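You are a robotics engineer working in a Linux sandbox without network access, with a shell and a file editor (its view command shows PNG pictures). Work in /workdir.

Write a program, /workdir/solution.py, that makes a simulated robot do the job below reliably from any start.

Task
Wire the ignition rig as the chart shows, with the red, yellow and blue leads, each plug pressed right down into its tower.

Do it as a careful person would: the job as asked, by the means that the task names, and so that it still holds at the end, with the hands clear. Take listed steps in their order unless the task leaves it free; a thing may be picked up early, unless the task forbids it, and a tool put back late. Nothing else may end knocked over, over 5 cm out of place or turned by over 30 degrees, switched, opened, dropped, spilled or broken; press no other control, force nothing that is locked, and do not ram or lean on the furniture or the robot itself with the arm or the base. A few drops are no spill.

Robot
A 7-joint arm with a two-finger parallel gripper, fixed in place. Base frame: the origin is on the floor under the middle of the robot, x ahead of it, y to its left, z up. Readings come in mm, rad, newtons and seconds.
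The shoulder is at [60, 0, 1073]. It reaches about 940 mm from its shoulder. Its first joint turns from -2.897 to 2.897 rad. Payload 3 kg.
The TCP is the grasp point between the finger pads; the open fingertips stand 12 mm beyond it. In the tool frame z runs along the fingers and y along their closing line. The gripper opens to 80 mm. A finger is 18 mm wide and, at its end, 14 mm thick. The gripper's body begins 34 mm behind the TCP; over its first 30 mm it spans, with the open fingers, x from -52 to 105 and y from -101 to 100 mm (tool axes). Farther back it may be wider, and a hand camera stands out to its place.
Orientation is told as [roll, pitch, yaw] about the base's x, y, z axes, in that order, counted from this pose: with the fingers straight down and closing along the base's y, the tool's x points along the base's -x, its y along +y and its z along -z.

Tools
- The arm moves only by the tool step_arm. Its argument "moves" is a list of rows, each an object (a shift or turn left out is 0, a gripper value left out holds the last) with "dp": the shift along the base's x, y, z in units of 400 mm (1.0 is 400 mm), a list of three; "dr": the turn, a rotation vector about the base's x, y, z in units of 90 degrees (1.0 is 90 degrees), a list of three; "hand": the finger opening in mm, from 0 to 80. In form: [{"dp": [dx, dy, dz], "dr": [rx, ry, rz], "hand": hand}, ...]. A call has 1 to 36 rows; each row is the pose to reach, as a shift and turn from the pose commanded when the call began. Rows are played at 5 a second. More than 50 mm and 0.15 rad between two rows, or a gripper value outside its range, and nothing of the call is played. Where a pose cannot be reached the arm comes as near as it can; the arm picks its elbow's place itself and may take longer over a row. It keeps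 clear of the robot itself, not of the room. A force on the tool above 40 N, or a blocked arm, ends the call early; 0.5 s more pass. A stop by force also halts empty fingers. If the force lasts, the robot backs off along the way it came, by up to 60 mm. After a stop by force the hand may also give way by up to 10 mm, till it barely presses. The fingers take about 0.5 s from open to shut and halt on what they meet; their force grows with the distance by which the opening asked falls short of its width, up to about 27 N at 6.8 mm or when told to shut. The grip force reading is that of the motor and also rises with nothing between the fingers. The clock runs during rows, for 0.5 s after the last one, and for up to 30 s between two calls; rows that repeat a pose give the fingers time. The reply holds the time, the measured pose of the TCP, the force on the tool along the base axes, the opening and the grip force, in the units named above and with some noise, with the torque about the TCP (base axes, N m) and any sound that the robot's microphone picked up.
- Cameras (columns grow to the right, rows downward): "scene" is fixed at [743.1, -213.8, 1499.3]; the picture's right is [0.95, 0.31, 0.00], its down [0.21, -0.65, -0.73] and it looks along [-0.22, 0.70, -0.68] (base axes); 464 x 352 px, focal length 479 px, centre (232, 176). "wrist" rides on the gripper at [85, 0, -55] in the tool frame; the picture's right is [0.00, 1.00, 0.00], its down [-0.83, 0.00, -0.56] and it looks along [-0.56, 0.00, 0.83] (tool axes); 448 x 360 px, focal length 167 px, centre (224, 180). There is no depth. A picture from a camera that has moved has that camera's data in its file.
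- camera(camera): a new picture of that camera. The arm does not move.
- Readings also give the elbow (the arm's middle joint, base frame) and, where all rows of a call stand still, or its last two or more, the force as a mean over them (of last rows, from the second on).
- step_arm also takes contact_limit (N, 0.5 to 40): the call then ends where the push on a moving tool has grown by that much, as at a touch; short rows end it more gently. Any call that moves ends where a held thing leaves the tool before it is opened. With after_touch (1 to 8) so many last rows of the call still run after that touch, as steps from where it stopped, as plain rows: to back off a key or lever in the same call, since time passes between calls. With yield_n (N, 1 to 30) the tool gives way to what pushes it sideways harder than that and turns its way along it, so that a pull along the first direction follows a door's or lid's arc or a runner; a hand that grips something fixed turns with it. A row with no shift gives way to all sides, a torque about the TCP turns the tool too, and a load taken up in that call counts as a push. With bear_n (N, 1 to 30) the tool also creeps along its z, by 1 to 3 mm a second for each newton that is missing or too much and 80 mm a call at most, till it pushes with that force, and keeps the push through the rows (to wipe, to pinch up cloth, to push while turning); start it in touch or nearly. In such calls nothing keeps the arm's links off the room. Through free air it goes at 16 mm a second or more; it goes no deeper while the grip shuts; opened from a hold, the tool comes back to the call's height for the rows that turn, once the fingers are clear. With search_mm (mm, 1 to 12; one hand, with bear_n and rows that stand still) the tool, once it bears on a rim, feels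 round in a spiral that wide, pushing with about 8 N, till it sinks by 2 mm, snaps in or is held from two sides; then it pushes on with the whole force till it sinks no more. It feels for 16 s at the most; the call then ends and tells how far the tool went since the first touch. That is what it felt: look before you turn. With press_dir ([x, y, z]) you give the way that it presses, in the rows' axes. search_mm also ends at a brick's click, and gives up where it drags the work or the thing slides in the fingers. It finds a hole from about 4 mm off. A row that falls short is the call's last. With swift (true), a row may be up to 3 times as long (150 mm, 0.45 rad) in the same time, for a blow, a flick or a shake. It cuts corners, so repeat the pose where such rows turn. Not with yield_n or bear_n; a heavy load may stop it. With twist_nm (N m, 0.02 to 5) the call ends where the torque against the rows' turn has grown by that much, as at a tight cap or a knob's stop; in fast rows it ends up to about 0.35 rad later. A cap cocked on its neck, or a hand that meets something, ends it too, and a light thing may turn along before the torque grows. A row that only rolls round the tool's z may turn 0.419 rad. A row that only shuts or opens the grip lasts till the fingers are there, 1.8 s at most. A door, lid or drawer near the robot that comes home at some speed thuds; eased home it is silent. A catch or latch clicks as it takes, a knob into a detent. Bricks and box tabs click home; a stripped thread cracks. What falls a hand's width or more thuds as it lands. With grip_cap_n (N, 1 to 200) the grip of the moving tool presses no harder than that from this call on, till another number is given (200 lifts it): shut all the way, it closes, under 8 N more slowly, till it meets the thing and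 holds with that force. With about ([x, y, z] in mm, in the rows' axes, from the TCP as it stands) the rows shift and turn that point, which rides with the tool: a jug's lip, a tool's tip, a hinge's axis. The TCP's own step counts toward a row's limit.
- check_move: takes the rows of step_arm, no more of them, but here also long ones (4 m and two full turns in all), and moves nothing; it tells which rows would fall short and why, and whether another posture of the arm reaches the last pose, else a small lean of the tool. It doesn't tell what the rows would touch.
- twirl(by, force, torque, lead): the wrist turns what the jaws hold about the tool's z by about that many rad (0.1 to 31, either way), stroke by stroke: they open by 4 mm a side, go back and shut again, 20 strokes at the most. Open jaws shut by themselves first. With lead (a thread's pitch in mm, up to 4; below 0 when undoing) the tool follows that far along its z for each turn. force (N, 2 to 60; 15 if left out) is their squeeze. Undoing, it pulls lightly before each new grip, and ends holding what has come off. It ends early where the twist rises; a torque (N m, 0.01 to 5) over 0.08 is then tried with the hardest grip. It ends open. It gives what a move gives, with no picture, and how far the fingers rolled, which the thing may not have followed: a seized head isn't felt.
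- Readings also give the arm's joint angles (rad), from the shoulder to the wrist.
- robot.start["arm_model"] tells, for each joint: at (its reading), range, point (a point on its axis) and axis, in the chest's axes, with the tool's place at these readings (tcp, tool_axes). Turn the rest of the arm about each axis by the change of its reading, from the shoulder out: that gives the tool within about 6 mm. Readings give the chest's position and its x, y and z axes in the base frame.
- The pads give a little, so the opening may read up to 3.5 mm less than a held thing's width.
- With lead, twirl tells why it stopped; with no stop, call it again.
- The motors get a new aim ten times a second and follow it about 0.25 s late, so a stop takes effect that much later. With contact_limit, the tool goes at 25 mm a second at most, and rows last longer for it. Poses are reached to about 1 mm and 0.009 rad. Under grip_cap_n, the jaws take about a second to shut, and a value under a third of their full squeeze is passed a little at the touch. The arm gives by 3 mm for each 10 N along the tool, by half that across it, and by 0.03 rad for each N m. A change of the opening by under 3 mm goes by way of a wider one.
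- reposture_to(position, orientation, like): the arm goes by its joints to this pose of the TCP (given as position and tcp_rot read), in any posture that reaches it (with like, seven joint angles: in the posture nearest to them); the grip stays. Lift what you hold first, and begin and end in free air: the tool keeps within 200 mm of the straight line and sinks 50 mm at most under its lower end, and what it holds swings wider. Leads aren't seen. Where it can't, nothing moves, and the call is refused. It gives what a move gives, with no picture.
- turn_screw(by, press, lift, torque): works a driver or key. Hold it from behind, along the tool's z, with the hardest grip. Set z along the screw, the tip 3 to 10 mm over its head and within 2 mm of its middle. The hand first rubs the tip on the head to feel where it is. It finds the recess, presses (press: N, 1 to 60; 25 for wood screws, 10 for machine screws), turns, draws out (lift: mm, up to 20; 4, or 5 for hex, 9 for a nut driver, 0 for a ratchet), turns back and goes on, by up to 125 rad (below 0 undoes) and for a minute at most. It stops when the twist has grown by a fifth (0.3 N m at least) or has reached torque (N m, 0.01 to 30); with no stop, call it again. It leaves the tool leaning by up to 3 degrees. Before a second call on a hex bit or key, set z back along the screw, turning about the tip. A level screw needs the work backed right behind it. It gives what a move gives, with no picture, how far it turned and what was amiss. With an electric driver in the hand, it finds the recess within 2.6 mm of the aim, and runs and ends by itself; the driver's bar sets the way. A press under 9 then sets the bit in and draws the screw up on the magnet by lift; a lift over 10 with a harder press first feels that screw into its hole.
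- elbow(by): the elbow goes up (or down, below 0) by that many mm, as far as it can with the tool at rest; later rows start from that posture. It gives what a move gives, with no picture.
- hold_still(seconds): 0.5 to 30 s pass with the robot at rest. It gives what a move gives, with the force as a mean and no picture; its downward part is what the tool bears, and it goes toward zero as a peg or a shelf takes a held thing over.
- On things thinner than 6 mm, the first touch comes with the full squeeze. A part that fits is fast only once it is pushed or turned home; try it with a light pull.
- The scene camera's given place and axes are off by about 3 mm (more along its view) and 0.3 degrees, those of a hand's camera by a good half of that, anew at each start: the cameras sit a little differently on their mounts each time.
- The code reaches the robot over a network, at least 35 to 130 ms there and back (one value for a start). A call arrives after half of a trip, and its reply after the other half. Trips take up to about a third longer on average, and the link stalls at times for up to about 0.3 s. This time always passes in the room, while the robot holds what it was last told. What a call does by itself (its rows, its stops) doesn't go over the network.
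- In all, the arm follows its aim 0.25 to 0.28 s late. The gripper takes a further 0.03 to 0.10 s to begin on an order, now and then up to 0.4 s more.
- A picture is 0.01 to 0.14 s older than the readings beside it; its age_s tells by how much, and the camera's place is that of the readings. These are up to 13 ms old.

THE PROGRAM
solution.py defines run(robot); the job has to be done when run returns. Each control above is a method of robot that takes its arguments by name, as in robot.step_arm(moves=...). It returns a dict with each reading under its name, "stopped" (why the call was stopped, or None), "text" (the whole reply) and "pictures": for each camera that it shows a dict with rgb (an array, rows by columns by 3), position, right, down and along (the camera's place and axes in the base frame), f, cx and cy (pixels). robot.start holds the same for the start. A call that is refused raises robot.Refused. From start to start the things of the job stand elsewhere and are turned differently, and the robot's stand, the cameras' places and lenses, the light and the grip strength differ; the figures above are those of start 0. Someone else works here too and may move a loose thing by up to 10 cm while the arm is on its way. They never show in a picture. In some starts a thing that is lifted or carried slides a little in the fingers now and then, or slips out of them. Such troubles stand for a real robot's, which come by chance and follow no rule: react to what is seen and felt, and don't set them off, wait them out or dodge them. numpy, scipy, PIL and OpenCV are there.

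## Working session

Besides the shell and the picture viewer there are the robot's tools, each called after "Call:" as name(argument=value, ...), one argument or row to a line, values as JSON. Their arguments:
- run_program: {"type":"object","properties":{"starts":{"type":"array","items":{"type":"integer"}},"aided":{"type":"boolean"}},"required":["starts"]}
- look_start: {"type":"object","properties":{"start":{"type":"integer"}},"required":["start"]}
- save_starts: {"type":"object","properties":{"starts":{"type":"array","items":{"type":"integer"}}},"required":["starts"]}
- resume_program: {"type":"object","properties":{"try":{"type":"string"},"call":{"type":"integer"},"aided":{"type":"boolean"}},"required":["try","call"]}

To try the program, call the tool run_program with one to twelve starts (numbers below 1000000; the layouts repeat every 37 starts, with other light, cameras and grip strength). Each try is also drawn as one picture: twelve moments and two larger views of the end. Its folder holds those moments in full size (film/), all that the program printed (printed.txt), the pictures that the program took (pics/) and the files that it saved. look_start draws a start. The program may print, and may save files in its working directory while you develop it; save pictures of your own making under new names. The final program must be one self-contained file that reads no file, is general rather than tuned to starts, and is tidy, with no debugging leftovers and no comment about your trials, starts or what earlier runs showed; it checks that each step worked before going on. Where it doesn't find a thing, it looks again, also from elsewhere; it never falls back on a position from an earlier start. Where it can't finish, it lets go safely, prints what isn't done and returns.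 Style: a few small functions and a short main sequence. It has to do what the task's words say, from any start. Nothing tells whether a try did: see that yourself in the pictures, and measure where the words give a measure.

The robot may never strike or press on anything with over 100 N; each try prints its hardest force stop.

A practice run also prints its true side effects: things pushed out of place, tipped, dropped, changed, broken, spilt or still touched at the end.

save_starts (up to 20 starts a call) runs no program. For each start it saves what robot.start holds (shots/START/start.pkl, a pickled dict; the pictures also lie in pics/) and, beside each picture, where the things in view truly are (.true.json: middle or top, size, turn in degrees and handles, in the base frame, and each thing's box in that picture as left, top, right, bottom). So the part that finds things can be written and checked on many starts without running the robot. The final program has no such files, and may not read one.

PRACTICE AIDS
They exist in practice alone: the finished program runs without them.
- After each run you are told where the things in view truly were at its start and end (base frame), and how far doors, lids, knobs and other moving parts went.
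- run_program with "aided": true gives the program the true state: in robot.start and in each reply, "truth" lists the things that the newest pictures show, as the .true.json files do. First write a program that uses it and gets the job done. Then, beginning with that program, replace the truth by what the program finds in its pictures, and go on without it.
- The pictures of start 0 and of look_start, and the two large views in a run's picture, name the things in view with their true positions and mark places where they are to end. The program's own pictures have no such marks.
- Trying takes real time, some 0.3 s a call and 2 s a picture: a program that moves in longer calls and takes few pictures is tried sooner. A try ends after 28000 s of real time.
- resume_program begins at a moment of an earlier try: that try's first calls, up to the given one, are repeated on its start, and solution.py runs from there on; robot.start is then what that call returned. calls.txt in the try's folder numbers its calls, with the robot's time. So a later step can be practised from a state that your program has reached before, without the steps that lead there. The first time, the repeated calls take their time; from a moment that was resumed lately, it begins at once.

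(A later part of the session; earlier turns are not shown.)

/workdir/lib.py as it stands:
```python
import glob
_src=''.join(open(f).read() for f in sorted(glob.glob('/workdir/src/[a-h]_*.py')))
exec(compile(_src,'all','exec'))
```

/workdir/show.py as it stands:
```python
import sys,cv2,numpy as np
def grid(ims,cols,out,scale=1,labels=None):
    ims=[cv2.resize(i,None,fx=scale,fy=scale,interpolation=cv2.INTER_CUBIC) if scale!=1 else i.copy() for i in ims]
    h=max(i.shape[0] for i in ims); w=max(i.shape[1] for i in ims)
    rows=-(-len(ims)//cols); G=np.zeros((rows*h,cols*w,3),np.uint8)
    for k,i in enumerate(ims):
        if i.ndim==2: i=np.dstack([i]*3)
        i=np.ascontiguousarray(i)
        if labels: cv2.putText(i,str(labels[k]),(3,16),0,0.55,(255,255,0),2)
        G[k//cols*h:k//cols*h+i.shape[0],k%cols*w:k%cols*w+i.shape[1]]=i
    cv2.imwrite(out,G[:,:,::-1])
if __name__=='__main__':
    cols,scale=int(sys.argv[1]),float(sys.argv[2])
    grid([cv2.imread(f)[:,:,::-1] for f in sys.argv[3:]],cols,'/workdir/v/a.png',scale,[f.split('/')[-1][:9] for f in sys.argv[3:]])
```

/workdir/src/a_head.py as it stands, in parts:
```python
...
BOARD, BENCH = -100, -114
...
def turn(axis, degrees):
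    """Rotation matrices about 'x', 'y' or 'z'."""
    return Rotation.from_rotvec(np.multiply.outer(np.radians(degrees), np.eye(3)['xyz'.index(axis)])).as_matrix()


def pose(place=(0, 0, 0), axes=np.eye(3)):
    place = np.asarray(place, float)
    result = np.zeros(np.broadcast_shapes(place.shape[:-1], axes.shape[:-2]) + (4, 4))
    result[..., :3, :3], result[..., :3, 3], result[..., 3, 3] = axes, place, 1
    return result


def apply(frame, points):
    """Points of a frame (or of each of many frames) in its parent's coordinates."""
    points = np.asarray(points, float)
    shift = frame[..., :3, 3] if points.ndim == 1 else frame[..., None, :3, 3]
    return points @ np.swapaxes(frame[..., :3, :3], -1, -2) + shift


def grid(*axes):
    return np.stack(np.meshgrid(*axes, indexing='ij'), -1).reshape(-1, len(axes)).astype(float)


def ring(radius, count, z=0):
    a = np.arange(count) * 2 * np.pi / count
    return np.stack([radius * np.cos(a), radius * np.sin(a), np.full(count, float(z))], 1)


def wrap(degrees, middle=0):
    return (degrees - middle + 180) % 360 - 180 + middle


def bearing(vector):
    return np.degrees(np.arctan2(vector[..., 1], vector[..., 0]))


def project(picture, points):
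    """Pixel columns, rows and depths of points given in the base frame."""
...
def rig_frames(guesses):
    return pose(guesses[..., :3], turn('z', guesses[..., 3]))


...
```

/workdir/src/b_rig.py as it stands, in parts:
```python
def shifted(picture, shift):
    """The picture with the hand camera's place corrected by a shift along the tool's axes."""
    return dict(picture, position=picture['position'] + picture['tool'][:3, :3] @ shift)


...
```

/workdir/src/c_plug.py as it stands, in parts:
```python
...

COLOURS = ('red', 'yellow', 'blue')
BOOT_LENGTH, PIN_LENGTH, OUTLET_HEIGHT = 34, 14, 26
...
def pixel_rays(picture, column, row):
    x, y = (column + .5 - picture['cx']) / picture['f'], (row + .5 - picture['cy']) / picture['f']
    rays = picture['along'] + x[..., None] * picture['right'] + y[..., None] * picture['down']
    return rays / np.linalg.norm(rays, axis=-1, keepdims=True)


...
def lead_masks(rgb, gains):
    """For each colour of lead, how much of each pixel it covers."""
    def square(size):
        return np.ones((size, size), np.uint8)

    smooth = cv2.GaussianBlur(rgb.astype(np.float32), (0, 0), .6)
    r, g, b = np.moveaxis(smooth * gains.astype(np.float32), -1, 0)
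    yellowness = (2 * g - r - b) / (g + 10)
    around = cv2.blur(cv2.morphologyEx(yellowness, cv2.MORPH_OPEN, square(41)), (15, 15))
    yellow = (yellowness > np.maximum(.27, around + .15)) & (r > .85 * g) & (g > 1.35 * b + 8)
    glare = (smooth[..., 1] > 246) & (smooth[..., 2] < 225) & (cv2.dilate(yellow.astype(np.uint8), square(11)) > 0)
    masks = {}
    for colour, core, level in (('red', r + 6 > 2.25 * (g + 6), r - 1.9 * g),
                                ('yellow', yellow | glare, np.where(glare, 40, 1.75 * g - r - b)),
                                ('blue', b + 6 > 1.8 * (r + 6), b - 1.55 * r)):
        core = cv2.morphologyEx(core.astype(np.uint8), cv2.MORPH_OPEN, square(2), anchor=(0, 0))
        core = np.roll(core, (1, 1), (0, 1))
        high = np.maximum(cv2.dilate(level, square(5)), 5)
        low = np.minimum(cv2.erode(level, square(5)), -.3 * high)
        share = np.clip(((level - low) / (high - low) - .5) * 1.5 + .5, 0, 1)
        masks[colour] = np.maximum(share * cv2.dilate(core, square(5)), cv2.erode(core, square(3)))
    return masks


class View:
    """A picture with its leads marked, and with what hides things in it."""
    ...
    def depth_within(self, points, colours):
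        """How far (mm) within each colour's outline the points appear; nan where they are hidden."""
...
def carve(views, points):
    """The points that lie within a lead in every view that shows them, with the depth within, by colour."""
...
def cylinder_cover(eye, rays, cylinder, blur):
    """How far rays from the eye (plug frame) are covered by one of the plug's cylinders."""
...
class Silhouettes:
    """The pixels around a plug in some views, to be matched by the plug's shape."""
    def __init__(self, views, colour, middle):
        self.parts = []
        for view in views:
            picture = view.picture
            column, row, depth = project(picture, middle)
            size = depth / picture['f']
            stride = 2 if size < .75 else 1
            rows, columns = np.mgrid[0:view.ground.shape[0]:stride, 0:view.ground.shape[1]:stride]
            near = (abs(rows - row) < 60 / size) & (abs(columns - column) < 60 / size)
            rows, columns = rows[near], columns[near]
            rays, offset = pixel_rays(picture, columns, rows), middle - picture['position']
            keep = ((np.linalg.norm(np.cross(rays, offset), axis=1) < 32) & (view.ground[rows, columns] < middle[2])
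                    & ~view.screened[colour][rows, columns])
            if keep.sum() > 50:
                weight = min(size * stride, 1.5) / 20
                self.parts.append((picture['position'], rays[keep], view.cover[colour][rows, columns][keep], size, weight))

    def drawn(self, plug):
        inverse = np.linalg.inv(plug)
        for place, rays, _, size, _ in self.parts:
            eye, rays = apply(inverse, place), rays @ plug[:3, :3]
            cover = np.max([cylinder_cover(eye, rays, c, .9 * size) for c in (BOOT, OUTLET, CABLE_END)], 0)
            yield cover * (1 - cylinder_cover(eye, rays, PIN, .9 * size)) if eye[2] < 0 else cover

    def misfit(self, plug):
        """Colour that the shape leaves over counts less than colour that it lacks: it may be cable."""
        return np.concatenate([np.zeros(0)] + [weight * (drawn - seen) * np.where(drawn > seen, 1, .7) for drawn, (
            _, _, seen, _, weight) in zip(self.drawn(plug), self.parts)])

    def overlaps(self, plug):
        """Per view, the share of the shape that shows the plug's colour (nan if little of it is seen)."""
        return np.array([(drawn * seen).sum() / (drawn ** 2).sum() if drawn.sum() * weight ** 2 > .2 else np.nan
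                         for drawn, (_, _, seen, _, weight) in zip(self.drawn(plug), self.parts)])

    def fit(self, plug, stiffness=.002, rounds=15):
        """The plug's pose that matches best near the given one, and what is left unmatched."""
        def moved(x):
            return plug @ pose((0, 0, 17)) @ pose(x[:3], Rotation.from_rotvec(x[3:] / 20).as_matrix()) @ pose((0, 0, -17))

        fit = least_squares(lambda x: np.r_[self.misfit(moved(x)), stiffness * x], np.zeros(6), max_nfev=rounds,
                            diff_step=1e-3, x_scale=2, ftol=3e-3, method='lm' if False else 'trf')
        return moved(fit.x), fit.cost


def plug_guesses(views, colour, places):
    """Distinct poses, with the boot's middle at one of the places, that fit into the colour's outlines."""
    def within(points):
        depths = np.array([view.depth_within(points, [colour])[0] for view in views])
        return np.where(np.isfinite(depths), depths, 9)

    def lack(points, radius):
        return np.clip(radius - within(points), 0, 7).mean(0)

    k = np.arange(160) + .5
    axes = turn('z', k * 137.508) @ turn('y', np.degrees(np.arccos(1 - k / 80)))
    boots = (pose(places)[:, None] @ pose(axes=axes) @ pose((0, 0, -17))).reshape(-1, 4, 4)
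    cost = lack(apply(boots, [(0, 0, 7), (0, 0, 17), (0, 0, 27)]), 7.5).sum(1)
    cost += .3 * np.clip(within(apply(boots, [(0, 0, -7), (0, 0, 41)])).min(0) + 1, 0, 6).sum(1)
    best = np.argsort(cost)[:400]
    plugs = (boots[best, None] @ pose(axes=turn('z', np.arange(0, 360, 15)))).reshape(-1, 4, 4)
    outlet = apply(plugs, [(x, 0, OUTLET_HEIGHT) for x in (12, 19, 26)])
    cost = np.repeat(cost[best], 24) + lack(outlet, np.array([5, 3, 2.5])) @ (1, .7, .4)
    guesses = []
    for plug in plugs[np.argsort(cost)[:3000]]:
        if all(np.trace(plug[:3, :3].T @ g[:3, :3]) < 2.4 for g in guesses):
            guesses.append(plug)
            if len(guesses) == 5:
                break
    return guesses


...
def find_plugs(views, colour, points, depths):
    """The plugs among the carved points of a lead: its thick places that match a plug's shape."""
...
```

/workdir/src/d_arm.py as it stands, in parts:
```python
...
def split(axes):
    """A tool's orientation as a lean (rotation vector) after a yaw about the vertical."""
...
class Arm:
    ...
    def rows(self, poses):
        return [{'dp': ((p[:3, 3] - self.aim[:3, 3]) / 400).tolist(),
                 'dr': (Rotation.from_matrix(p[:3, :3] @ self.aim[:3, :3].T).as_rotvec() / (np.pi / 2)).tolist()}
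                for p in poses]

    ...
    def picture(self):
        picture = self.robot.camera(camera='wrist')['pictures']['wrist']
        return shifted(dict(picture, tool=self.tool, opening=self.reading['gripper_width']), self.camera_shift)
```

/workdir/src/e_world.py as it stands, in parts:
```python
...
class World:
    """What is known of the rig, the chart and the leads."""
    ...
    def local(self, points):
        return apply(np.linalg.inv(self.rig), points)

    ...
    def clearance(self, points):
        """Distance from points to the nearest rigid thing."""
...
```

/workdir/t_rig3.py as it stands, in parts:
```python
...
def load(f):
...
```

```bash
cd /workdir; cat > dbg.py <<'E'
from lib import *
import pickle
from show import grid as G
np.set_printoptions(precision=2,suppress=True,linewidth=200)
def cmp(plug,truth,col):
    c=apply(plug,(4.5,0,10)); T=[t for t in truth if t['name']==col+' plug']
    t=min(T,key=lambda t:np.linalg.norm(c-t['centre']))
    return (c-t['centre']).round(1), round(wrap(bearing(plug[:3,0])-t['yaw'])), round(np.degrees(np.arccos(plug[2,2]))-t['tilt']), t['tilt']
def crop(pic,plugs,mid,half=45,size=200,mask=None):
    u,v,d=project(pic,np.asarray(mid,float)); h=half*pic['f']/d; s=size/(2*h)
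    M=np.array([[s,0,-(u-h)*s],[0,s,-(v-h)*s]])
    im=pic['rgb'] if mask is None else np.dstack([(np.clip(mask,0,1)*255).astype(np.uint8)]*3)
    im=cv2.warpAffine(im,M,(size,size),flags=cv2.INTER_CUBIC)
    for plug,colr in zip(plugs,[(0,255,0),(255,0,255),(0,255,255)]):
        for a,b in (((0,0,-14),(0,0,34)),((0,0,26),(22,0,26))):
            q=np.stack(project(pic,apply(plug,[a,b]))[:2],1)@M[:,:2].T+M[:,2]
            cv2.line(im,tuple(q[0].round().astype(int)),tuple(q[1].round().astype(int)),colr,1,cv2.LINE_AA)
        q=np.stack(project(pic,apply(plug,ring(8,16)))[:2],1)@M[:,:2].T+M[:,2]
        cv2.polylines(im,[q.round().astype(np.int32)],True,colr,1,cv2.LINE_AA)
    return im
E
cat > t_fail.py <<'E'
from dbg import *
R=pickle.load(open('rigs9.pkl','rb')); ims=[]
for s,col,tilt in ((0,'red',76),(0,'yellow',0),(10,'yellow',102),(22,'yellow',66),(30,'red',74),(35,'yellow',2)):
    g,sh=R[s]; D=pickle.load(open(f'runs/009_start{s}/log.pkl','rb')); truth=D['truth']
    t=[t for t in truth if t['name']==col+' plug' and t['tilt']==tilt][0]
    L=[l for l in D['log'] if l['col']==col]
    c=min(L[1:],key=lambda l:np.linalg.norm(l['target']-t['centre']))
    for p in L[0]['pics']+c['pics']: ims.append(crop(shifted(p,sh-D['shift']),[],t['centre'],50,190))
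G(ims,7,'v/a.png')
E
python3 t_fail.py
```

```text
(no output)
```

View /workdir/v/a.png

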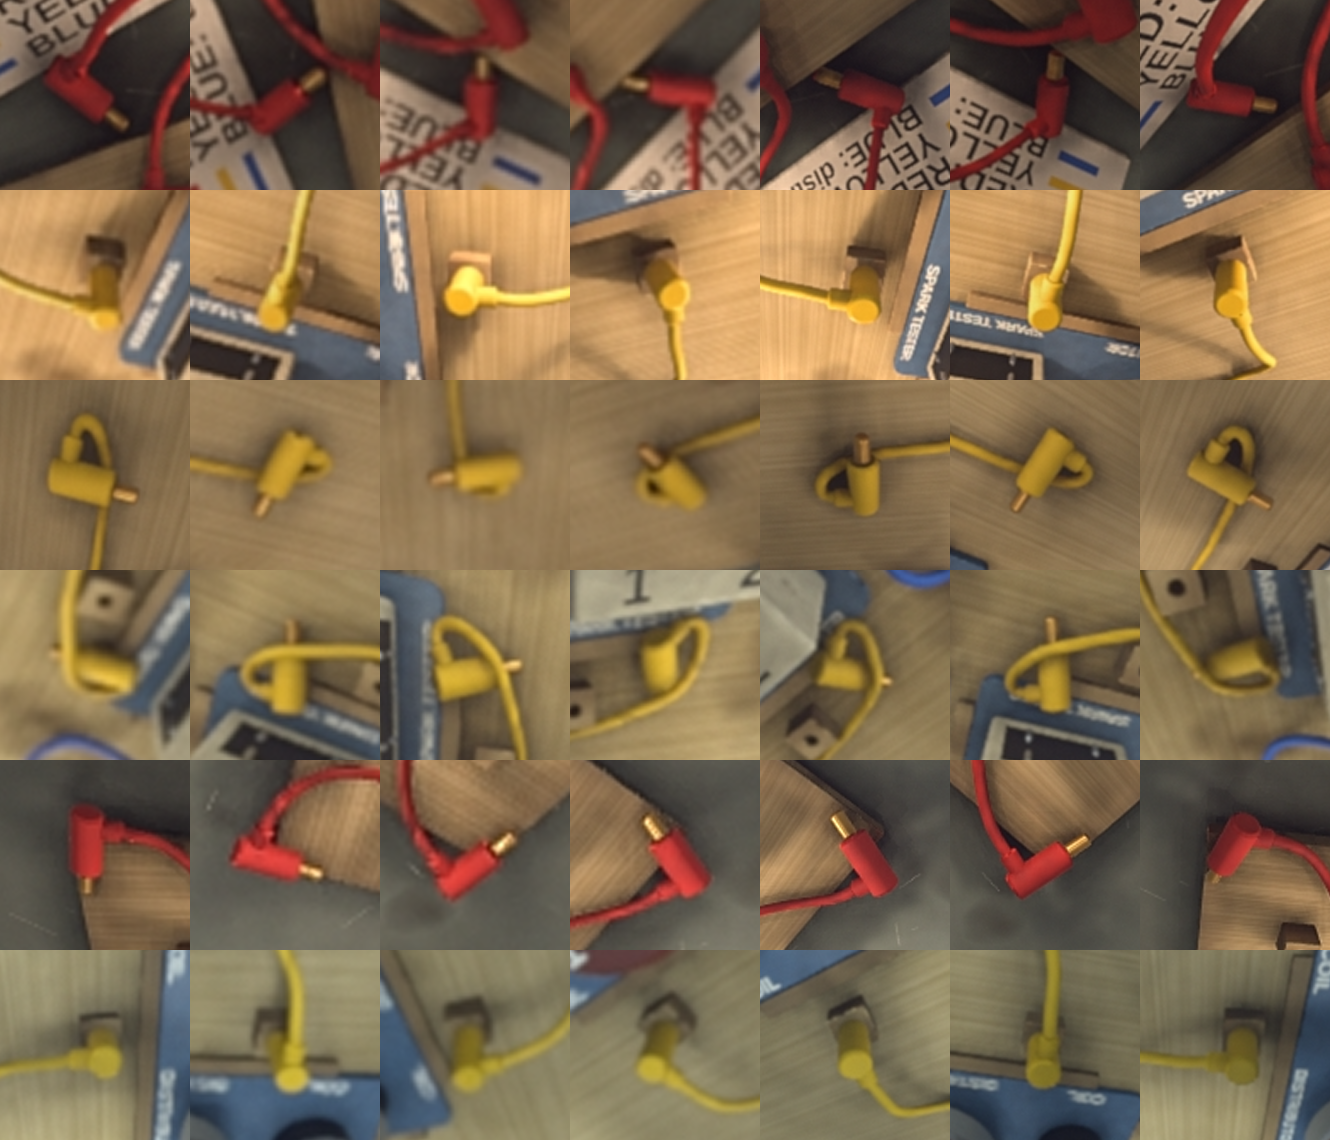

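```bash
cd /workdir; cat > t_fail.py <<'E'
from dbg import *
import time
R=pickle.load(open('rigs9.pkl','rb')); ims=[]
for s,col,tilt in ((0,'red',76),(0,'yellow',0),(10,'yellow',102),(22,'yellow',66),(30,'red',74),(35,'yellow',2)):
    g,sh=R[s]; D=pickle.load(open(f'runs/009_start{s}/log.pkl','rb')); truth=D['truth']
    W=World(rig_frames(g)); W.gains=D['world']['gains']; W.chart=D['world']['chart']
    t=[t for t in truth if t['name']==col+' plug' and t['tilt']==tilt][0]
    L=[l for l in D['log'] if l['col']==col]
    c=min(L[1:],key=lambda l:np.linalg.norm(l['target']-t['centre']))
    V=[View(shifted(p,sh-D['shift']),W.rig,W.gains) for p in L[0]['pics']+c['pics']]
    span=np.arange(-35,36,3.5)
    pts=apply(W.rig, grid(span, span, np.arange(BENCH + 3, 70, 3.5)) + W.local(t['centre']) * (1, 1, 0))
    P,d=carve(V,pts)[col]; k=W.clearance(P)>1; t2=time.time()
    F=find_plugs(V,col,P[k],d[k])
    for plug,cost,ov,d in F: print(s,col[:3],*cmp(plug,truth,col),round(cost,2),ov,round(d,1),round(time.time()-t2,1))
    for v in V: ims.append(crop(v.picture,[F[0][0]],t['centre'],40,190,mask=np.where(v.ground<F[0][0][2,3]+8,v.cover[col]*.7+.3,0)))
G(ims,7,'v/a.png')
E
python3 t_fail.py
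```

```text
0 red [-1.1  1.9 -5.4] 58 0 76 0.62 [0.96 0.94 1.01 0.96 0.88 0.95 0.96] 6.8 3.2
0 yel [-0.7 -0.5  0.8] -1 1 0 0.39 [0.9  0.91 0.98 0.84 0.94 0.95 0.92] 7.0 3.1
10 yel [ 2.   0.2 -0.6] -15 2 102 0.95 [0.94 0.98 0.95 0.95 0.79 0.95 0.91] 6.5 3.5
22 yel [-4.8 -3.6  1.7] 9 18 66 1.28 [0.94 1.01 0.99 0.89 0.8  0.95 0.76] 6.0 3.4
30 red [10.7 10.9  0.9] 117 32 74 0.81 [1.   0.96 0.97 0.98 0.96 0.98 0.94] 7.0 3.6
35 yel [ 1.  -2.   0.8] 2 0 2 0.46 [0.86 0.88 0.88 0.84 0.87 0.92 0.87] 5.8 3.6
```

View /workdir/v/a.png

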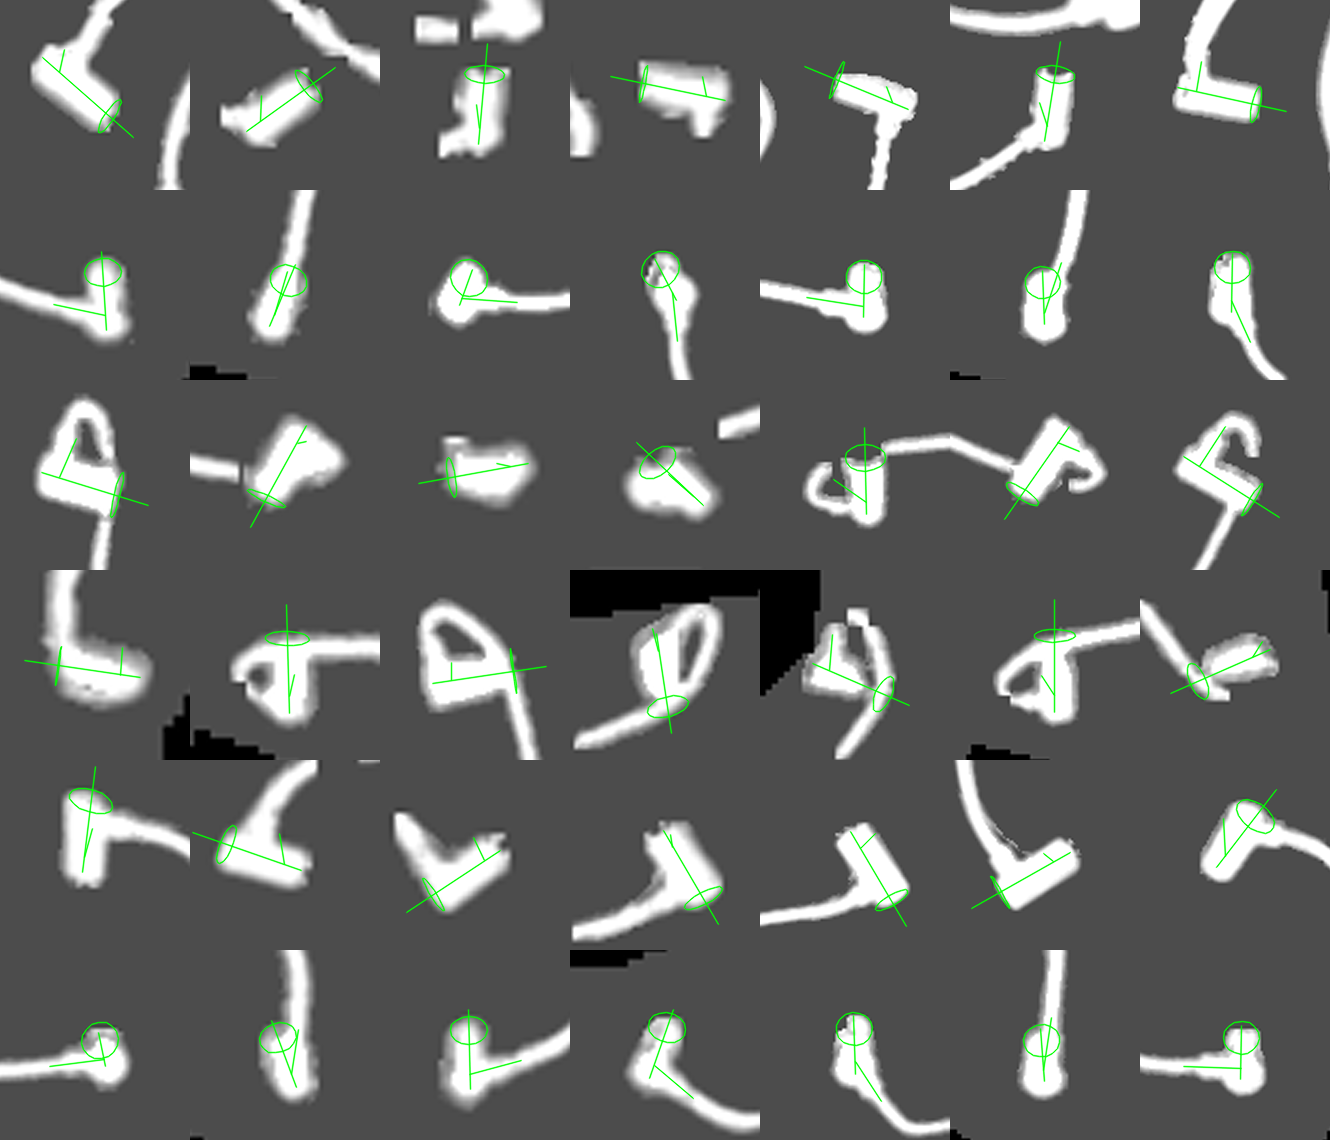

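```bash
cd /workdir; python3 - <<'E'
s=open('src/c_plug.py').read()
a=s.index("def plug_guesses"); 
s=s[:a]+'''def boot_guesses(views, colour, places):
    """A few distinct poses of a boot, its middle at one of the places, that fit into the colour's outlines."""
    k = np.arange(120) + .5
    axes = turn('z', k * 137.508) @ turn('y', np.degrees(np.arccos(1 - k / 120)))
    boots = (pose(places)[:, None] @ pose(axes=axes) @ pose((0, 0, -17))).reshape(-1, 4, 4)
    points = apply(boots, [(0, 0, z) for z in (6, 13, 21, 28)])
    lack = np.array([np.clip(7.5 - view.depth_within(points, [colour])[0], 0, 7) for view in views])
    guesses = []
    for boot in boots[np.argsort(np.nan_to_num(lack, nan=1.5).sum((0, 2)))[:400]]:
        if len(guesses) < 3 and all(abs(boot[:3, 2] @ g[:3, 2]) < .87 for g in guesses):
            guesses.append(boot)
    return guesses


def middle_of(plug):
    return apply(plug, (0, 0, BOOT_LENGTH / 2))


def fit_plug(pixels, boots):
    """The best fit near any of the boots, trying either end as the top and the outlet all round."""
    spins = pose(axes=turn('z', np.arange(0, 360, 24)))
    flip = pose((0, 0, BOOT_LENGTH), turn('x', 180))
    for rounds in (6, 15):
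        groups = [boot @ end @ spins for boot in boots for end in (np.eye(4), flip)]
        starts = sorted((min(group, key=pixels.cost) for group in groups), key=pixels.cost)[:3]
        boots = [min((pixels.fit(start, rounds=rounds) for start in starts), key=pixels.cost)]
    return boots[0]


def find_plugs(views, colour, points, depths):
    """The plugs among the carved points of a lead: its thick places that match a plug's shape."""
    points, depths = points[depths > 3.5], depths[depths > 3.5]
    found = []
    for _ in range(4):
        if not len(points):
            break
        distance = np.linalg.norm(points - points[depths.argmax()], axis=1)
        near = np.flatnonzero(distance < 20)
        places = points[near[np.argsort(-depths[near])[:30]]]
        pixels = Silhouettes(views, colour, places.mean(0))
        plug = fit_plug(pixels, boot_guesses(views, colour, (places[:, None] + grid([-1, 1], [-1, 1], [0])).reshape(-1, 3)))
        found.append((plug, pixels.cost(plug), pixels.overlaps(plug), depths.max()))
        keep = (distance > 12) & (np.linalg.norm(points - middle_of(plug), axis=1) > 22)
        points, depths = points[keep], depths[keep]
    return found
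'''
s=s.replace('''    def overlaps(self, plug):''','''    def cost(self, plug):
        return (self.misfit(plug) ** 2).sum()

    def overlaps(self, plug):''')
s=s.replace('''The plug's pose that matches best near the given one, and what is left unmatched."""''','''The plug's pose that matches best near the given one."""''')
s=s.replace('''        fit = least_squares(lambda x: np.r_[self.misfit(moved(x)), stiffness * x], np.zeros(6), max_nfev=rounds,
                            diff_step=1e-3, x_scale=2, ftol=3e-3, method='lm' if False else 'trf')
        return moved(fit.x), fit.cost''','''        return moved(least_squares(lambda x: np.r_[self.misfit(moved(x)), stiffness * x], np.zeros(6),
                                   max_nfev=rounds, diff_step=1e-3, x_scale=2, ftol=3e-3).x)''')
open('src/c_plug.py','w').write(s)
E
python3 t_fail.py; python3 t_close.py | awk '{print}' | cut -c1-100 > v/close.txt; python3 - <<'E'
import re
for l in open('/workdir/v/close.txt'):
    m=re.match(r'(\d+) (\w+) (\w+) \[(.*?)\] (\S+) (\S+)',l)
    if not m: print(l,end='');continue
    e=[float(x) for x in m[4].split()]
    if max(map(abs,e))>2 or abs(int(m[5]))>6 or abs(int(m[6]))>5: print(l,end='')
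E
```

```text
0 red [-0.5 -0.1  2.4] 1 3 76 0.99 [0.99 0.95 0.97 0.9  0.88 0.95 0.96] 6.8 2.4
0 yel [-0.8 -0.5  0.8] -1 1 0 0.77 [0.9  0.91 0.98 0.84 0.94 0.95 0.92] 7.0 3.1
10 yel [0.9 0.5 2.7] -4 6 102 1.43 [0.96 0.97 0.92 0.96 0.86 0.94 0.91] 6.5 2.6
22 yel [-3.1  8.9 10.3] -158 53 66 2.61 [1.   0.98 0.95 0.96 0.79 0.88 0.8 ] 6.0 3.1
30 red [ 0.3 -0.2 -0.3] -1 -4 74 0.52 [0.97 1.01 1.04 1.   1.   0.99 0.97] 7.0 2.6
35 yel [ 1.1 -1.8  0.9] 2 0 2 0.91 [0.86 0.88 0.88 0.83 0.86 0.92 0.87] 5.8 3.4
0 close red [-0.3 -0.3  3.2] 7 5 76 0.58 [0.88 0.95 0.96] 6.6
0 wide blu [-0.9  1.1  0.3] -8 -5 45 0.41 [1.   0.98 0.98 0.97] 7.9
0.6 2.4
4 wide blu [-19.   32.2 -15.1] -149 7 62 1.27 [0.98 0.98 0.89 0.88] 5.8
0.5 1.7
10 wide yel [0.4 1.2 1.5] 7 3 121 0.65 [0.84 0.98 0.94 0.91] 5.5
10 close yel [ -2.2  -7.7 -15.5] -99 -89 102 1.27 [0.86 0.92 0.94] 6.8
10 close yel [ 4.1 -1.7 -1.9] -65 5 102 0.97 [0.91 0.96 0.92] 4.7
0.5 1.9
22 wide yel [-1.5 -2.9  2.3] 9 -1 66 1.19 [0.99 0.97 0.96 0.92] 6.7
22 close yel [ 0.6  2.7 -9.2] -109 -50 66 1.36 [0.75 0.96 0.79] 5.8
22 wide blu [ 42.6   7.7 -20.5] 109 12 20 1.43 [0.51 0.79 0.59 0.67] 3.8
0.5 1.4
30 wide red [ 0.8 -0.4 -0.2] 0 -9 74 0.25 [0.98 1.01 1.03 1.01] 8.7
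30 wide yel [-0.  -1.4  2.1] -4 1 0 0.45 [0.94 0.89 0.96 0.86] 6.1
30 wide blu [-76.8 -31.3  -3. ] 95 145 4 0.53 [0.99 1.01 0.93  nan] 4.8
30 close blu [7.9 2.1 0.8] 179 11 1 0.99 [0.83 0.89 0.92] 3.7
0.5 2.2
35 wide yel [ 0.3 -1.4  2.5] -2 0 4 0.52 [0.85 0.9  0.98 0.88] 5.9
35 close yel [ 1.1 -2.1  0.2] 2 -2 2 0.39 [0.88 0.92 0.87] 6.5
35 wide blu [ 1.1 -1.1  0.7] 3 -6 40 0.37 [0.88 0.96 0.96 0.85] 6.8
0.7 2.3
```

```bash
cd /workdir; python3 - <<'E'
s=open('src/c_plug.py').read()
s=s.replace('''                weight = min(size * stride, 1.5) / 20
                self.parts.append((picture['position'], rays[keep], view.cover[colour][rows, columns][keep], size, weight))''','''                rows, columns = rows[keep], columns[keep]
                thick = ndimage.maximum_filter(view.inside[colour], int(12 / size) | 1)[rows, columns] * size
                self.parts.append((picture['position'], rays[keep], view.cover[colour][rows, columns], size,
                                   min(size * stride, 1.5) / 20, np.interp(thick, (4.5, 7), (THIN, .7))))''')
s=s.replace("for place, rays, _, size, _ in self.parts","for place, rays, _, size, *_ in self.parts")
s=s.replace('''np.where(drawn > seen, 1, .7) for drawn, (
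            _, _, seen, _, weight) in''','''np.where(drawn > seen, 1, spare) for drawn, (
            _, _, seen, _, weight, spare) in''')
s=s.replace("(_, _, seen, _, weight) in zip","(_, _, seen, _, weight, _) in zip")
s=s.replace("COLOURS = (","import os;THIN=float(os.environ.get('THIN',.3))\nCOLOURS = (")
open('src/c_plug.py','w').write(s)
E
cat > sumclose.py <<'E'
import re,sys,numpy as np
E=[]
for l in sys.stdin:
    m=re.match(r'(\d+) (\w+) (\w+) \[(.*?)\] (\S+) (\S+)',l)
    if not m: continue
    e=[float(x) for x in m[4].split()]
    if max(map(abs,e))>2.5 or abs(int(m[5]))>8 or abs(int(m[6]))>6: print(l,end='')
    else: E.append(e+[int(m[5]),int(m[6])])
print(len(E),np.mean(E,0).round(2),np.std(E,0).round(2))
E
(THIN=.3 python3 t_close.py | python3 sumclose.py > v/1.txt; THIN=.3 python3 t_fail.py >> v/1.txt) & (THIN=.5 python3 t_close.py | python3 sumclose.py >v/2.txt;THIN=.5 python3 t_fail.py >> v/2.txt); wait; cat v/1.txt; echo; cat v/2.txt
```

```text
0 wide red [-2.9  0.1 -1.9] 11 7 73 0.3 [0.96 0.97 0.97 0.92] 7.1
0 close red [-0.4 -0.2  2.9] 4 4 76 0.33 [0.88 0.95 0.96] 6.6
4 wide blu [-21.2  31.1 -14.5] -146 2 62 0.59 [0.99 1.   0.96 0.92] 5.8
10 close yel [ -2.1  -7.7 -15.7] -98 -89 102 0.63 [0.87 0.92 0.94] 6.8
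10 close yel [ 4.4 -1.9 -1.9] -78 5 102 0.32 [0.91 0.96 0.92] 4.7
22 wide yel [-1.5 -2.6  1.8] 12 -3 66 0.37 [0.99 0.98 0.96 0.93] 6.7
22 close yel [-0.   3.6 -9.3] -107 -54 66 0.67 [0.77 0.98 0.75] 5.8
22 wide blu [ 42.9   8.2 -20.4] 109 14 20 1.26 [0.5  0.8  0.6  0.67] 3.8
30 wide red [ 0.8 -0.2 -0.4] 1 -10 74 0.1 [0.99 1.01 1.03 1.01] 8.7
30 wide blu [-75.5 -29.2  -1.6] 97 148 4 0.18 [1.02 1.06 0.96  nan] 4.8
30 close blu [8.2 2.1 0.9] 179 9 1 0.71 [0.83 0.9  0.91] 3.7
67 [ 0.26  0.08  0.43  0.16 -1.15] [0.61 0.87 0.74 2.17 1.99]
0 red [-1.2  1.8 -5.3] 57 1 76 0.61 [0.97 0.94 1.01 0.96 0.87 0.96 0.95] 6.8 5.8
0 yel [-0.7 -0.5  0.6] -1 1 0 0.46 [0.9  0.91 0.97 0.84 0.94 0.95 0.92] 7.0 5.3
10 yel [0.9 0.5 2.6] -4 6 102 0.69 [0.96 0.97 0.92 0.96 0.86 0.94 0.91] 6.5 3.0
22 yel [-1.9  9.2 10.9] -145 57 66 1.21 [0.94 1.   0.98 0.96 0.78 0.91 0.78] 6.0 5.8
30 red [ 0.3 -0.1 -0.3] 0 -4 74 0.23 [0.96 1.01 1.03 0.99 1.   0.99 0.97] 7.0 4.8
35 yel [ 1.1 -1.7  0.8] 2 0 2 0.66 [0.86 0.88 0.88 0.83 0.86 0.92 0.88] 5.8 5.8

0 close red [-0.4 -0.2  3. ] 5 5 76 0.43 [0.88 0.95 0.96] 6.6
4 wide blu [-20.1  31.7 -14.9] -147 4 62 0.87 [0.99 0.99 0.93 0.9 ] 5.8
10 close yel [ -2.1  -7.7 -15.6] -99 -89 102 0.89 [0.86 0.92 0.94] 6.8
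10 close yel [ 4.2 -1.8 -1.9] -69 5 102 0.58 [0.91 0.96 0.92] 4.7
22 wide yel [-1.5 -2.8  2.1] 10 -2 66 0.7 [0.99 0.97 0.96 0.93] 6.7
22 close yel [ 0.2  3.3 -9.2] -108 -53 66 0.95 [0.76 0.98 0.76] 5.8
22 wide blu [ 43.    7.9 -20.8] 109 13 20 1.33 [0.5  0.8  0.6  0.68] 3.8
30 wide red [ 0.8 -0.2 -0.4] 1 -9 74 0.16 [0.99 1.01 1.03 1.01] 8.7
30 wide blu [-76.1 -30.3  -2.1] 96 147 4 0.33 [1.01 1.03 0.95  nan] 4.8
30 close blu [8.  2.1 0.9] 179 10 1 0.83 [0.83 0.89 0.92] 3.7
68 [ 0.25  0.1   0.45  0.15 -1.29] [0.63 0.88 0.74 2.18 1.93]
0 red [-1.1  1.8 -5.3] 58 1 76 0.88 [0.96 0.94 1.01 0.96 0.87 0.96 0.96] 6.8 3.9
0 yel [-0.7 -0.5  0.7] -1 1 0 0.59 [0.9  0.91 0.97 0.84 0.94 0.95 0.92] 7.0 6.1
10 yel [0.9 0.5 2.7] -4 6 102 0.99 [0.96 0.97 0.92 0.96 0.86 0.94 0.91] 6.5 4.8
22 yel [-2.4  9.  10.9] -149 58 66 1.82 [0.96 1.   0.97 0.97 0.78 0.9  0.79] 6.0 4.8
30 red [ 0.3 -0.2 -0.3] 0 -4 74 0.35 [0.97 1.01 1.03 1.   1.   0.99 0.97] 7.0 3.4
35 yel [ 1.1 -1.8  0.8] 2 0 2 0.77 [0.86 0.88 0.88 0.83 0.86 0.92 0.87] 5.8 5.4
```

```bash
cd /workdir; cat > t_f2.py <<'E'
from dbg import *
import time
R=pickle.load(open('rigs9.pkl','rb')); ims=[]
def true_poses(t):
    out=[]
    for e in np.arange(-89,90,1.):
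        x=np.array([np.cos(np.radians(t['yaw']))*np.cos(np.radians(e)),np.sin(np.radians(t['yaw']))*np.cos(np.radians(e)),np.sin(np.radians(e))])
        up=np.array([0,0,1.])-x*x[2]; n=np.linalg.norm(up); up/=n; c=np.cos(np.radians(t['tilt']))/n
        if abs(c)<=1:
            for sg in (-1,1):
                z=c*up+sg*np.sqrt(1-c*c)*np.cross(x,up); A=np.stack([x,np.cross(z,x),z],1)
                out.append(pose(t['centre']-A@(4.5,0,10),A))
    return out
for s,col,tilt in ((0,'red',76),(10,'yellow',102),(22,'yellow',66)):
    g,sh=R[s]; D=pickle.load(open(f'runs/009_start{s}/log.pkl','rb')); truth=D['truth']
    W=World(rig_frames(g)); W.gains=D['world']['gains']; W.chart=D['world']['chart']
    t=[t for t in truth if t['name']==col+' plug' and t['tilt']==tilt][0]
    L=[l for l in D['log'] if l['col']==col]
    c=min(L[1:],key=lambda l:np.linalg.norm(l['target']-t['centre']))
    V=[View(shifted(p,sh-D['shift']),W.rig,W.gains) for p in L[0]['pics']+c['pics']]
    px=Silhouettes(V,col,np.array(t['centre'])); tp=min(true_poses(t)[::3],key=px.cost); px=Silhouettes(V,col,middle_of(tp))
    f=px.fit(tp)
    span=np.arange(-35,36,3.5)
    pts=apply(W.rig, grid(span, span, np.arange(BENCH + 3, 70, 3.5)) + W.local(t['centre']) * (1, 1, 0))
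    P,d=carve(V,pts)[col]; k=W.clearance(P)>1; t2=time.time()
    F=find_plugs(V,col,P[k],d[k])[0][0]
    print(s,px.cost(tp),px.cost(f),cmp(f,truth,col),px.cost(F),px.overlaps(f))
    for v in V: ims.append(crop(v.picture,[tp,F],t['centre'],35,190))
    for v in V: ims.append(crop(v.picture,[tp],t['centre'],35,190,mask=np.where(v.ground<F[2,3]+8,v.cover[col]*.7+.3,0)))
G(ims,7,'v/a.png')
E
THIN=.6 python3 t_f2.py
```

```text
0 0.9877827769388019 0.8300645842821106 (array([-0.6, -0. ,  2. ]), -2, 2, 76) 0.8297008826363277 [0.99 0.96 0.97 0.9  0.88 0.95 0.96]
10 1.6874737984449397 1.2404567905236832 (array([0.9, 0.6, 2.4]), -4, 5, 102) 1.2389081512925424 [0.96 0.97 0.92 0.96 0.86 0.94 0.91]
22 2.8994073791583608 2.0354308921831756 (array([-1.5, -3.1,  1.8]), 10, 0, 66) 2.229777974130029 [0.99 0.97 0.96 0.92 0.76 0.91 0.71]
```

View /workdir/v/a.png

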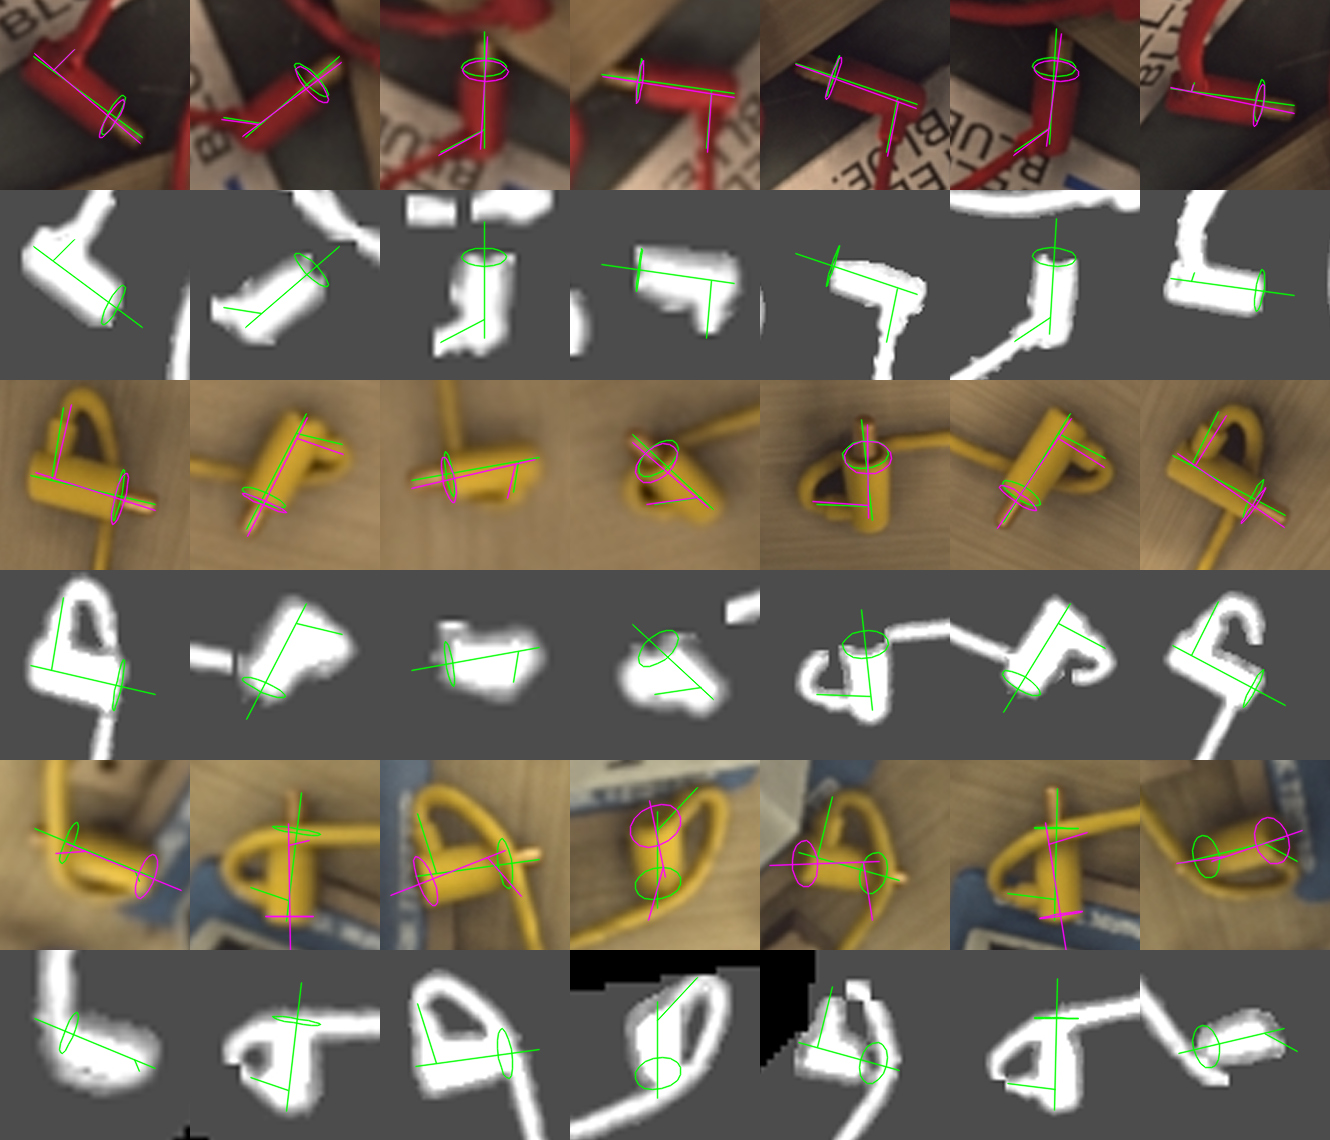

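```bash
cd /workdir; sed -i '/^for s,col,tilt/,$d' t_f2.py; cat > t_col2.py <<'E'
from t_f2 import *
pan=[]
for s,(g,sh) in R.items():
    D=pickle.load(open(f'runs/009_start{s}/log.pkl','rb')); truth=D['truth']
    W=World(rig_frames(g)); W.gains=D['world']['gains']; col='yellow'
    L=[l for l in D['log'] if l['col']==col]
    img=np.zeros((400,400,3),np.uint8); A=[];B=[]
    for c in L[1:]:
        t=min([t for t in truth if t['name']==col+' plug'],key=lambda t:np.linalg.norm(c['target']-t['centre']))
        V=[View(shifted(p,sh-D['shift']),W.rig,W.gains) for p in L[0]['pics']+c['pics']]
        px=Silhouettes(V,col,np.array(t['centre'])); tp=px.fit(min(true_poses(t)[::3],key=px.cost))
        for v in V:
            p=v.picture; row,colm=np.mgrid[:360,:448]; rays=pixel_rays(p,colm.ravel(),row.ravel())@tp[:3,:3]; eye=apply(np.linalg.inv(tp),p['position'])
            sm=cv2.GaussianBlur(p['rgb'].astype(np.float32),(0,0),.6).reshape(-1,3)*W.gains
            ins=(cylinder_cover(eye,rays,((0,0,17),2,14.5,5.5),.1)>.5)&(v.ground.ravel()<tp[2,3]+5)
            near=(cylinder_cover(eye,rays,((0,0,17),2,50,50),.1)>.5)&(cv2.dilate(v.cover[col],np.ones((7,7))).ravel()<.1)&(cylinder_cover(eye,rays,((0,0,17),2,21,12),.1)<.5)
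            A.append(sm[ins]);B.append(sm[near])
    for X,ch in ((np.vstack(B),2),(np.vstack(A),0)):
        X=X+3; u=np.log(X[:,0]/X[:,1]); w=np.log(X[:,2]/X[:,1])
        H=np.histogram2d(w,u,400,[[-2,.3],[-.2,.7]])[0]; img[...,ch]=np.clip(np.log1p(cv2.GaussianBlur(H,(0,0),1)*8)*90,0,255)
    img[...,1]=img[...,0]//2+img[...,2]//2
    for wv in (-1.5,-1,-.5,0): cv2.putText(img,str(wv),(0,int((wv+2)/2.3*400)),0,.4,(255,255,255))
    for uv in (0,.2,.4,.6): cv2.putText(img,str(uv),(int((uv+.2)/.9*400),395),0,.4,(255,255,255))
    # present boundary
    for u in np.arange(-.2,.7,.01):
        b=2-np.exp(u)-.27*1.1
        if b>.14: cv2.circle(img,(int((u+.2)/.9*400),int((np.log(b)+2)/2.3*400)),1,(0,255,0))
    pan.append(img)
G(pan,3,'v/a.png',labels=list(R))
E
THIN=.6 python3 t_col2.py
```

```text
(no output)
```

View /workdir/v/a.png

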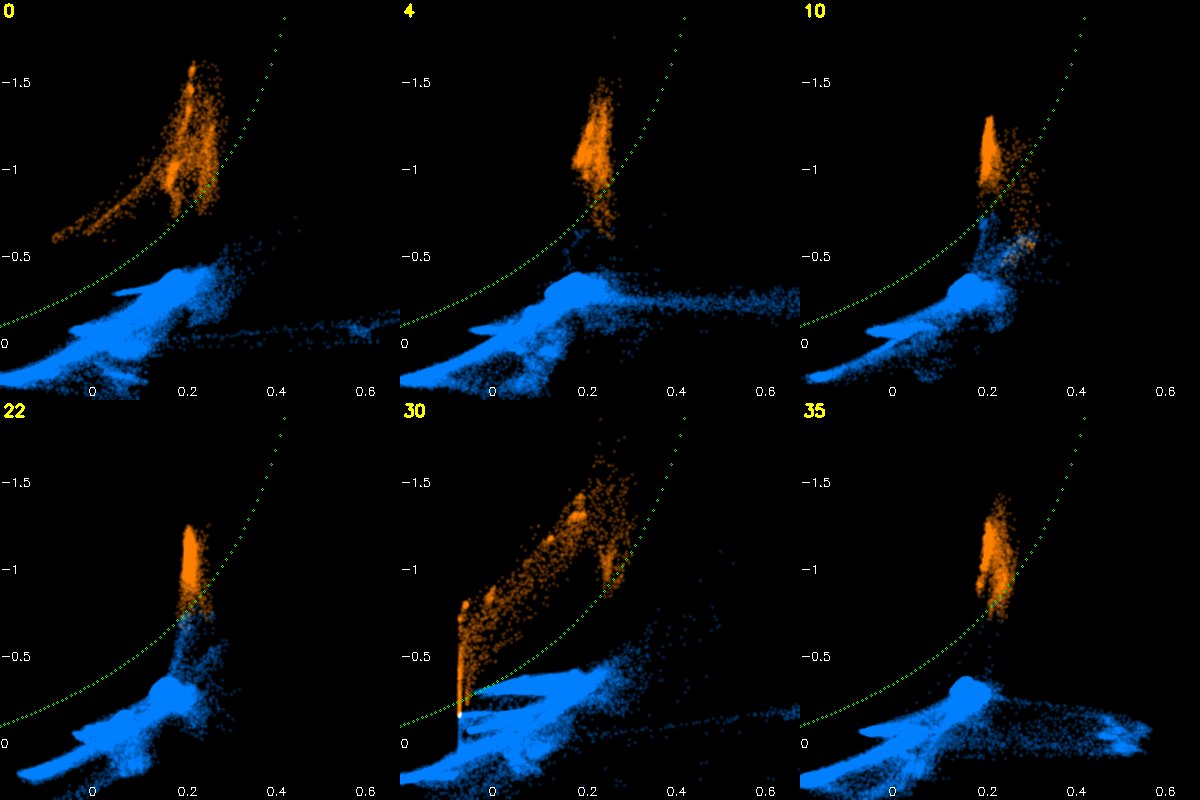

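```bash
cd /workdir; python3 - <<'E'
s=open('src/c_plug.py').read()
s=s.replace("yellowness = (2 * g - r - b) / (g + 10)","yellowness = np.log((g + 3) / (b + 3)) - .8 * np.log((r + 3) / (g + 3))")
s=s.replace("yellow = (yellowness > np.maximum(.27, around + .15)) & (r > .85 * g) & (g > 1.35 * b + 8)","yellow = (yellowness > np.maximum(.43, around + .2)) & (r > .85 * g) & (r < 1.5 * g) & (g > 1.35 * b + 8)")
s=s.replace("np.where(glare, 40, 1.75 * g - r - b)","np.where(glare, 40, 1.8 * g - .67 * r - 1.65 * b)")
open('src/c_plug.py','w').write(s)
E
(THIN=.7 python3 t_close.py | python3 sumclose.py > v/1.txt; THIN=.7 python3 t_fail.py >> v/1.txt) & (THIN=.5 python3 t_close.py | python3 sumclose.py >v/2.txt;THIN=.5 python3 t_fail.py >> v/2.txt); wait; cat v/1.txt; echo; cat v/2.txt
```

```text
0 close red [-0.3 -0.3  3.2] 7 5 76 0.58 [0.88 0.95 0.96] 6.6
0 close yel [-0.2  0.5 -1.8] 9 -1 3 0.49 [0.86 0.97 0.95] 3.6
4 wide blu [-19.   32.2 -15.1] -149 7 62 1.27 [0.98 0.98 0.89 0.88] 5.8
22 wide yel [-1.2 -3.2  2.9] 4 2 66 1.31 [1.07 1.03 1.01 1.  ] 7.9
22 wide yel [-62.2  18.7  14.1] 173 111 66 0.87 [1.03 0.9  0.98 0.74] 3.5
22 close yel [-0.8 -3.7  2.3] 1 6 66 1.09 [0.96 0.97 0.91] 6.5
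22 wide blu [ 42.6   7.7 -20.5] 109 12 20 1.43 [0.51 0.79 0.59 0.67] 3.8
30 wide red [ 0.8 -0.4 -0.2] 0 -9 74 0.25 [0.98 1.01 1.03 1.01] 8.7
30 wide blu [-76.8 -31.3  -3. ] 95 145 4 0.53 [0.99 1.01 0.93  nan] 4.8
30 close blu [7.9 2.1 0.8] 179 11 1 0.99 [0.83 0.89 0.92] 3.7
69 [ 0.26  0.16  0.47 -0.06 -1.23] [0.61 0.84 0.72 2.26 1.79]
0 red [-0.5 -0.1  2.4] 1 3 76 0.99 [0.99 0.95 0.97 0.9  0.88 0.95 0.96] 6.8 3.4
0 yel [-0.6 -0.2  0.5] -1 1 0 0.61 [0.94 0.97 1.05 0.95 0.96 0.99 0.97] 7.0 4.6
10 yel [1.1 0.8 2. ] -3 3 102 1.68 [1.01 1.03 1.01 1.03 0.94 0.99 0.96] 7.2 4.0
22 yel [-1.  -3.4  2.4] 2 4 66 2.41 [1.06 1.03 1.01 1.   0.96 0.97 0.92] 6.5 4.0
30 red [ 0.3 -0.2 -0.3] -1 -4 74 0.52 [0.97 1.01 1.04 1.   1.   0.99 0.97] 7.0 3.9
35 yel [ 0.7 -1.6  0.7] 2 0 2 0.64 [0.95 0.96 0.96 0.91 0.95 0.98 0.93] 6.3 5.7

0 close red [-0.4 -0.2  3. ] 5 5 76 0.43 [0.88 0.95 0.96] 6.6
4 wide blu [-20.1  31.7 -14.9] -147 4 62 0.87 [0.99 0.99 0.93 0.9 ] 5.8
22 wide yel [-1.3 -3.   2.7] 7 1 66 0.76 [1.07 1.03 1.01 1.01] 7.9
22 wide yel [-60.6  18.2  14.6] 175 110 66 0.51 [1.1  0.96 1.02 0.76] 3.5
22 close yel [-0.9 -3.6  1.9] 3 4 66 0.66 [0.96 0.97 0.92] 6.5
22 wide blu [ 43.    7.9 -20.8] 109 13 20 1.33 [0.5  0.8  0.6  0.68] 3.8
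30 wide red [ 0.8 -0.2 -0.4] 1 -9 74 0.16 [0.99 1.01 1.03 1.01] 8.7
30 wide blu [-76.1 -30.3  -2.1] 96 147 4 0.33 [1.01 1.03 0.95  nan] 4.8
30 close blu [8.  2.1 0.9] 179 10 1 0.83 [0.83 0.89 0.92] 3.7
70 [ 0.24  0.18  0.42  0.11 -1.31] [0.61 0.84 0.72 2.04 1.86]
0 red [-1.1  1.8 -5.3] 58 1 76 0.88 [0.96 0.94 1.01 0.96 0.87 0.96 0.96] 6.8 4.5
0 yel [-0.6 -0.1  0.4] -1 1 0 0.41 [0.94 0.97 1.05 0.95 0.96 0.99 0.97] 7.0 4.8
10 yel [1.1 0.8 2. ] -3 3 102 1.06 [1.01 1.03 1.01 1.03 0.94 0.99 0.96] 7.2 5.1
22 yel [-1.  -3.3  2.1] 4 3 66 1.44 [1.07 1.04 1.01 1.   0.96 0.98 0.92] 6.5 4.5
30 red [ 0.3 -0.2 -0.3] 0 -4 74 0.35 [0.97 1.01 1.03 1.   1.   0.99 0.97] 7.0 4.4
35 yel [ 0.7 -1.5  0.7] 2 0 2 0.46 [0.95 0.96 0.96 0.91 0.95 0.98 0.93] 6.3 5.8
```

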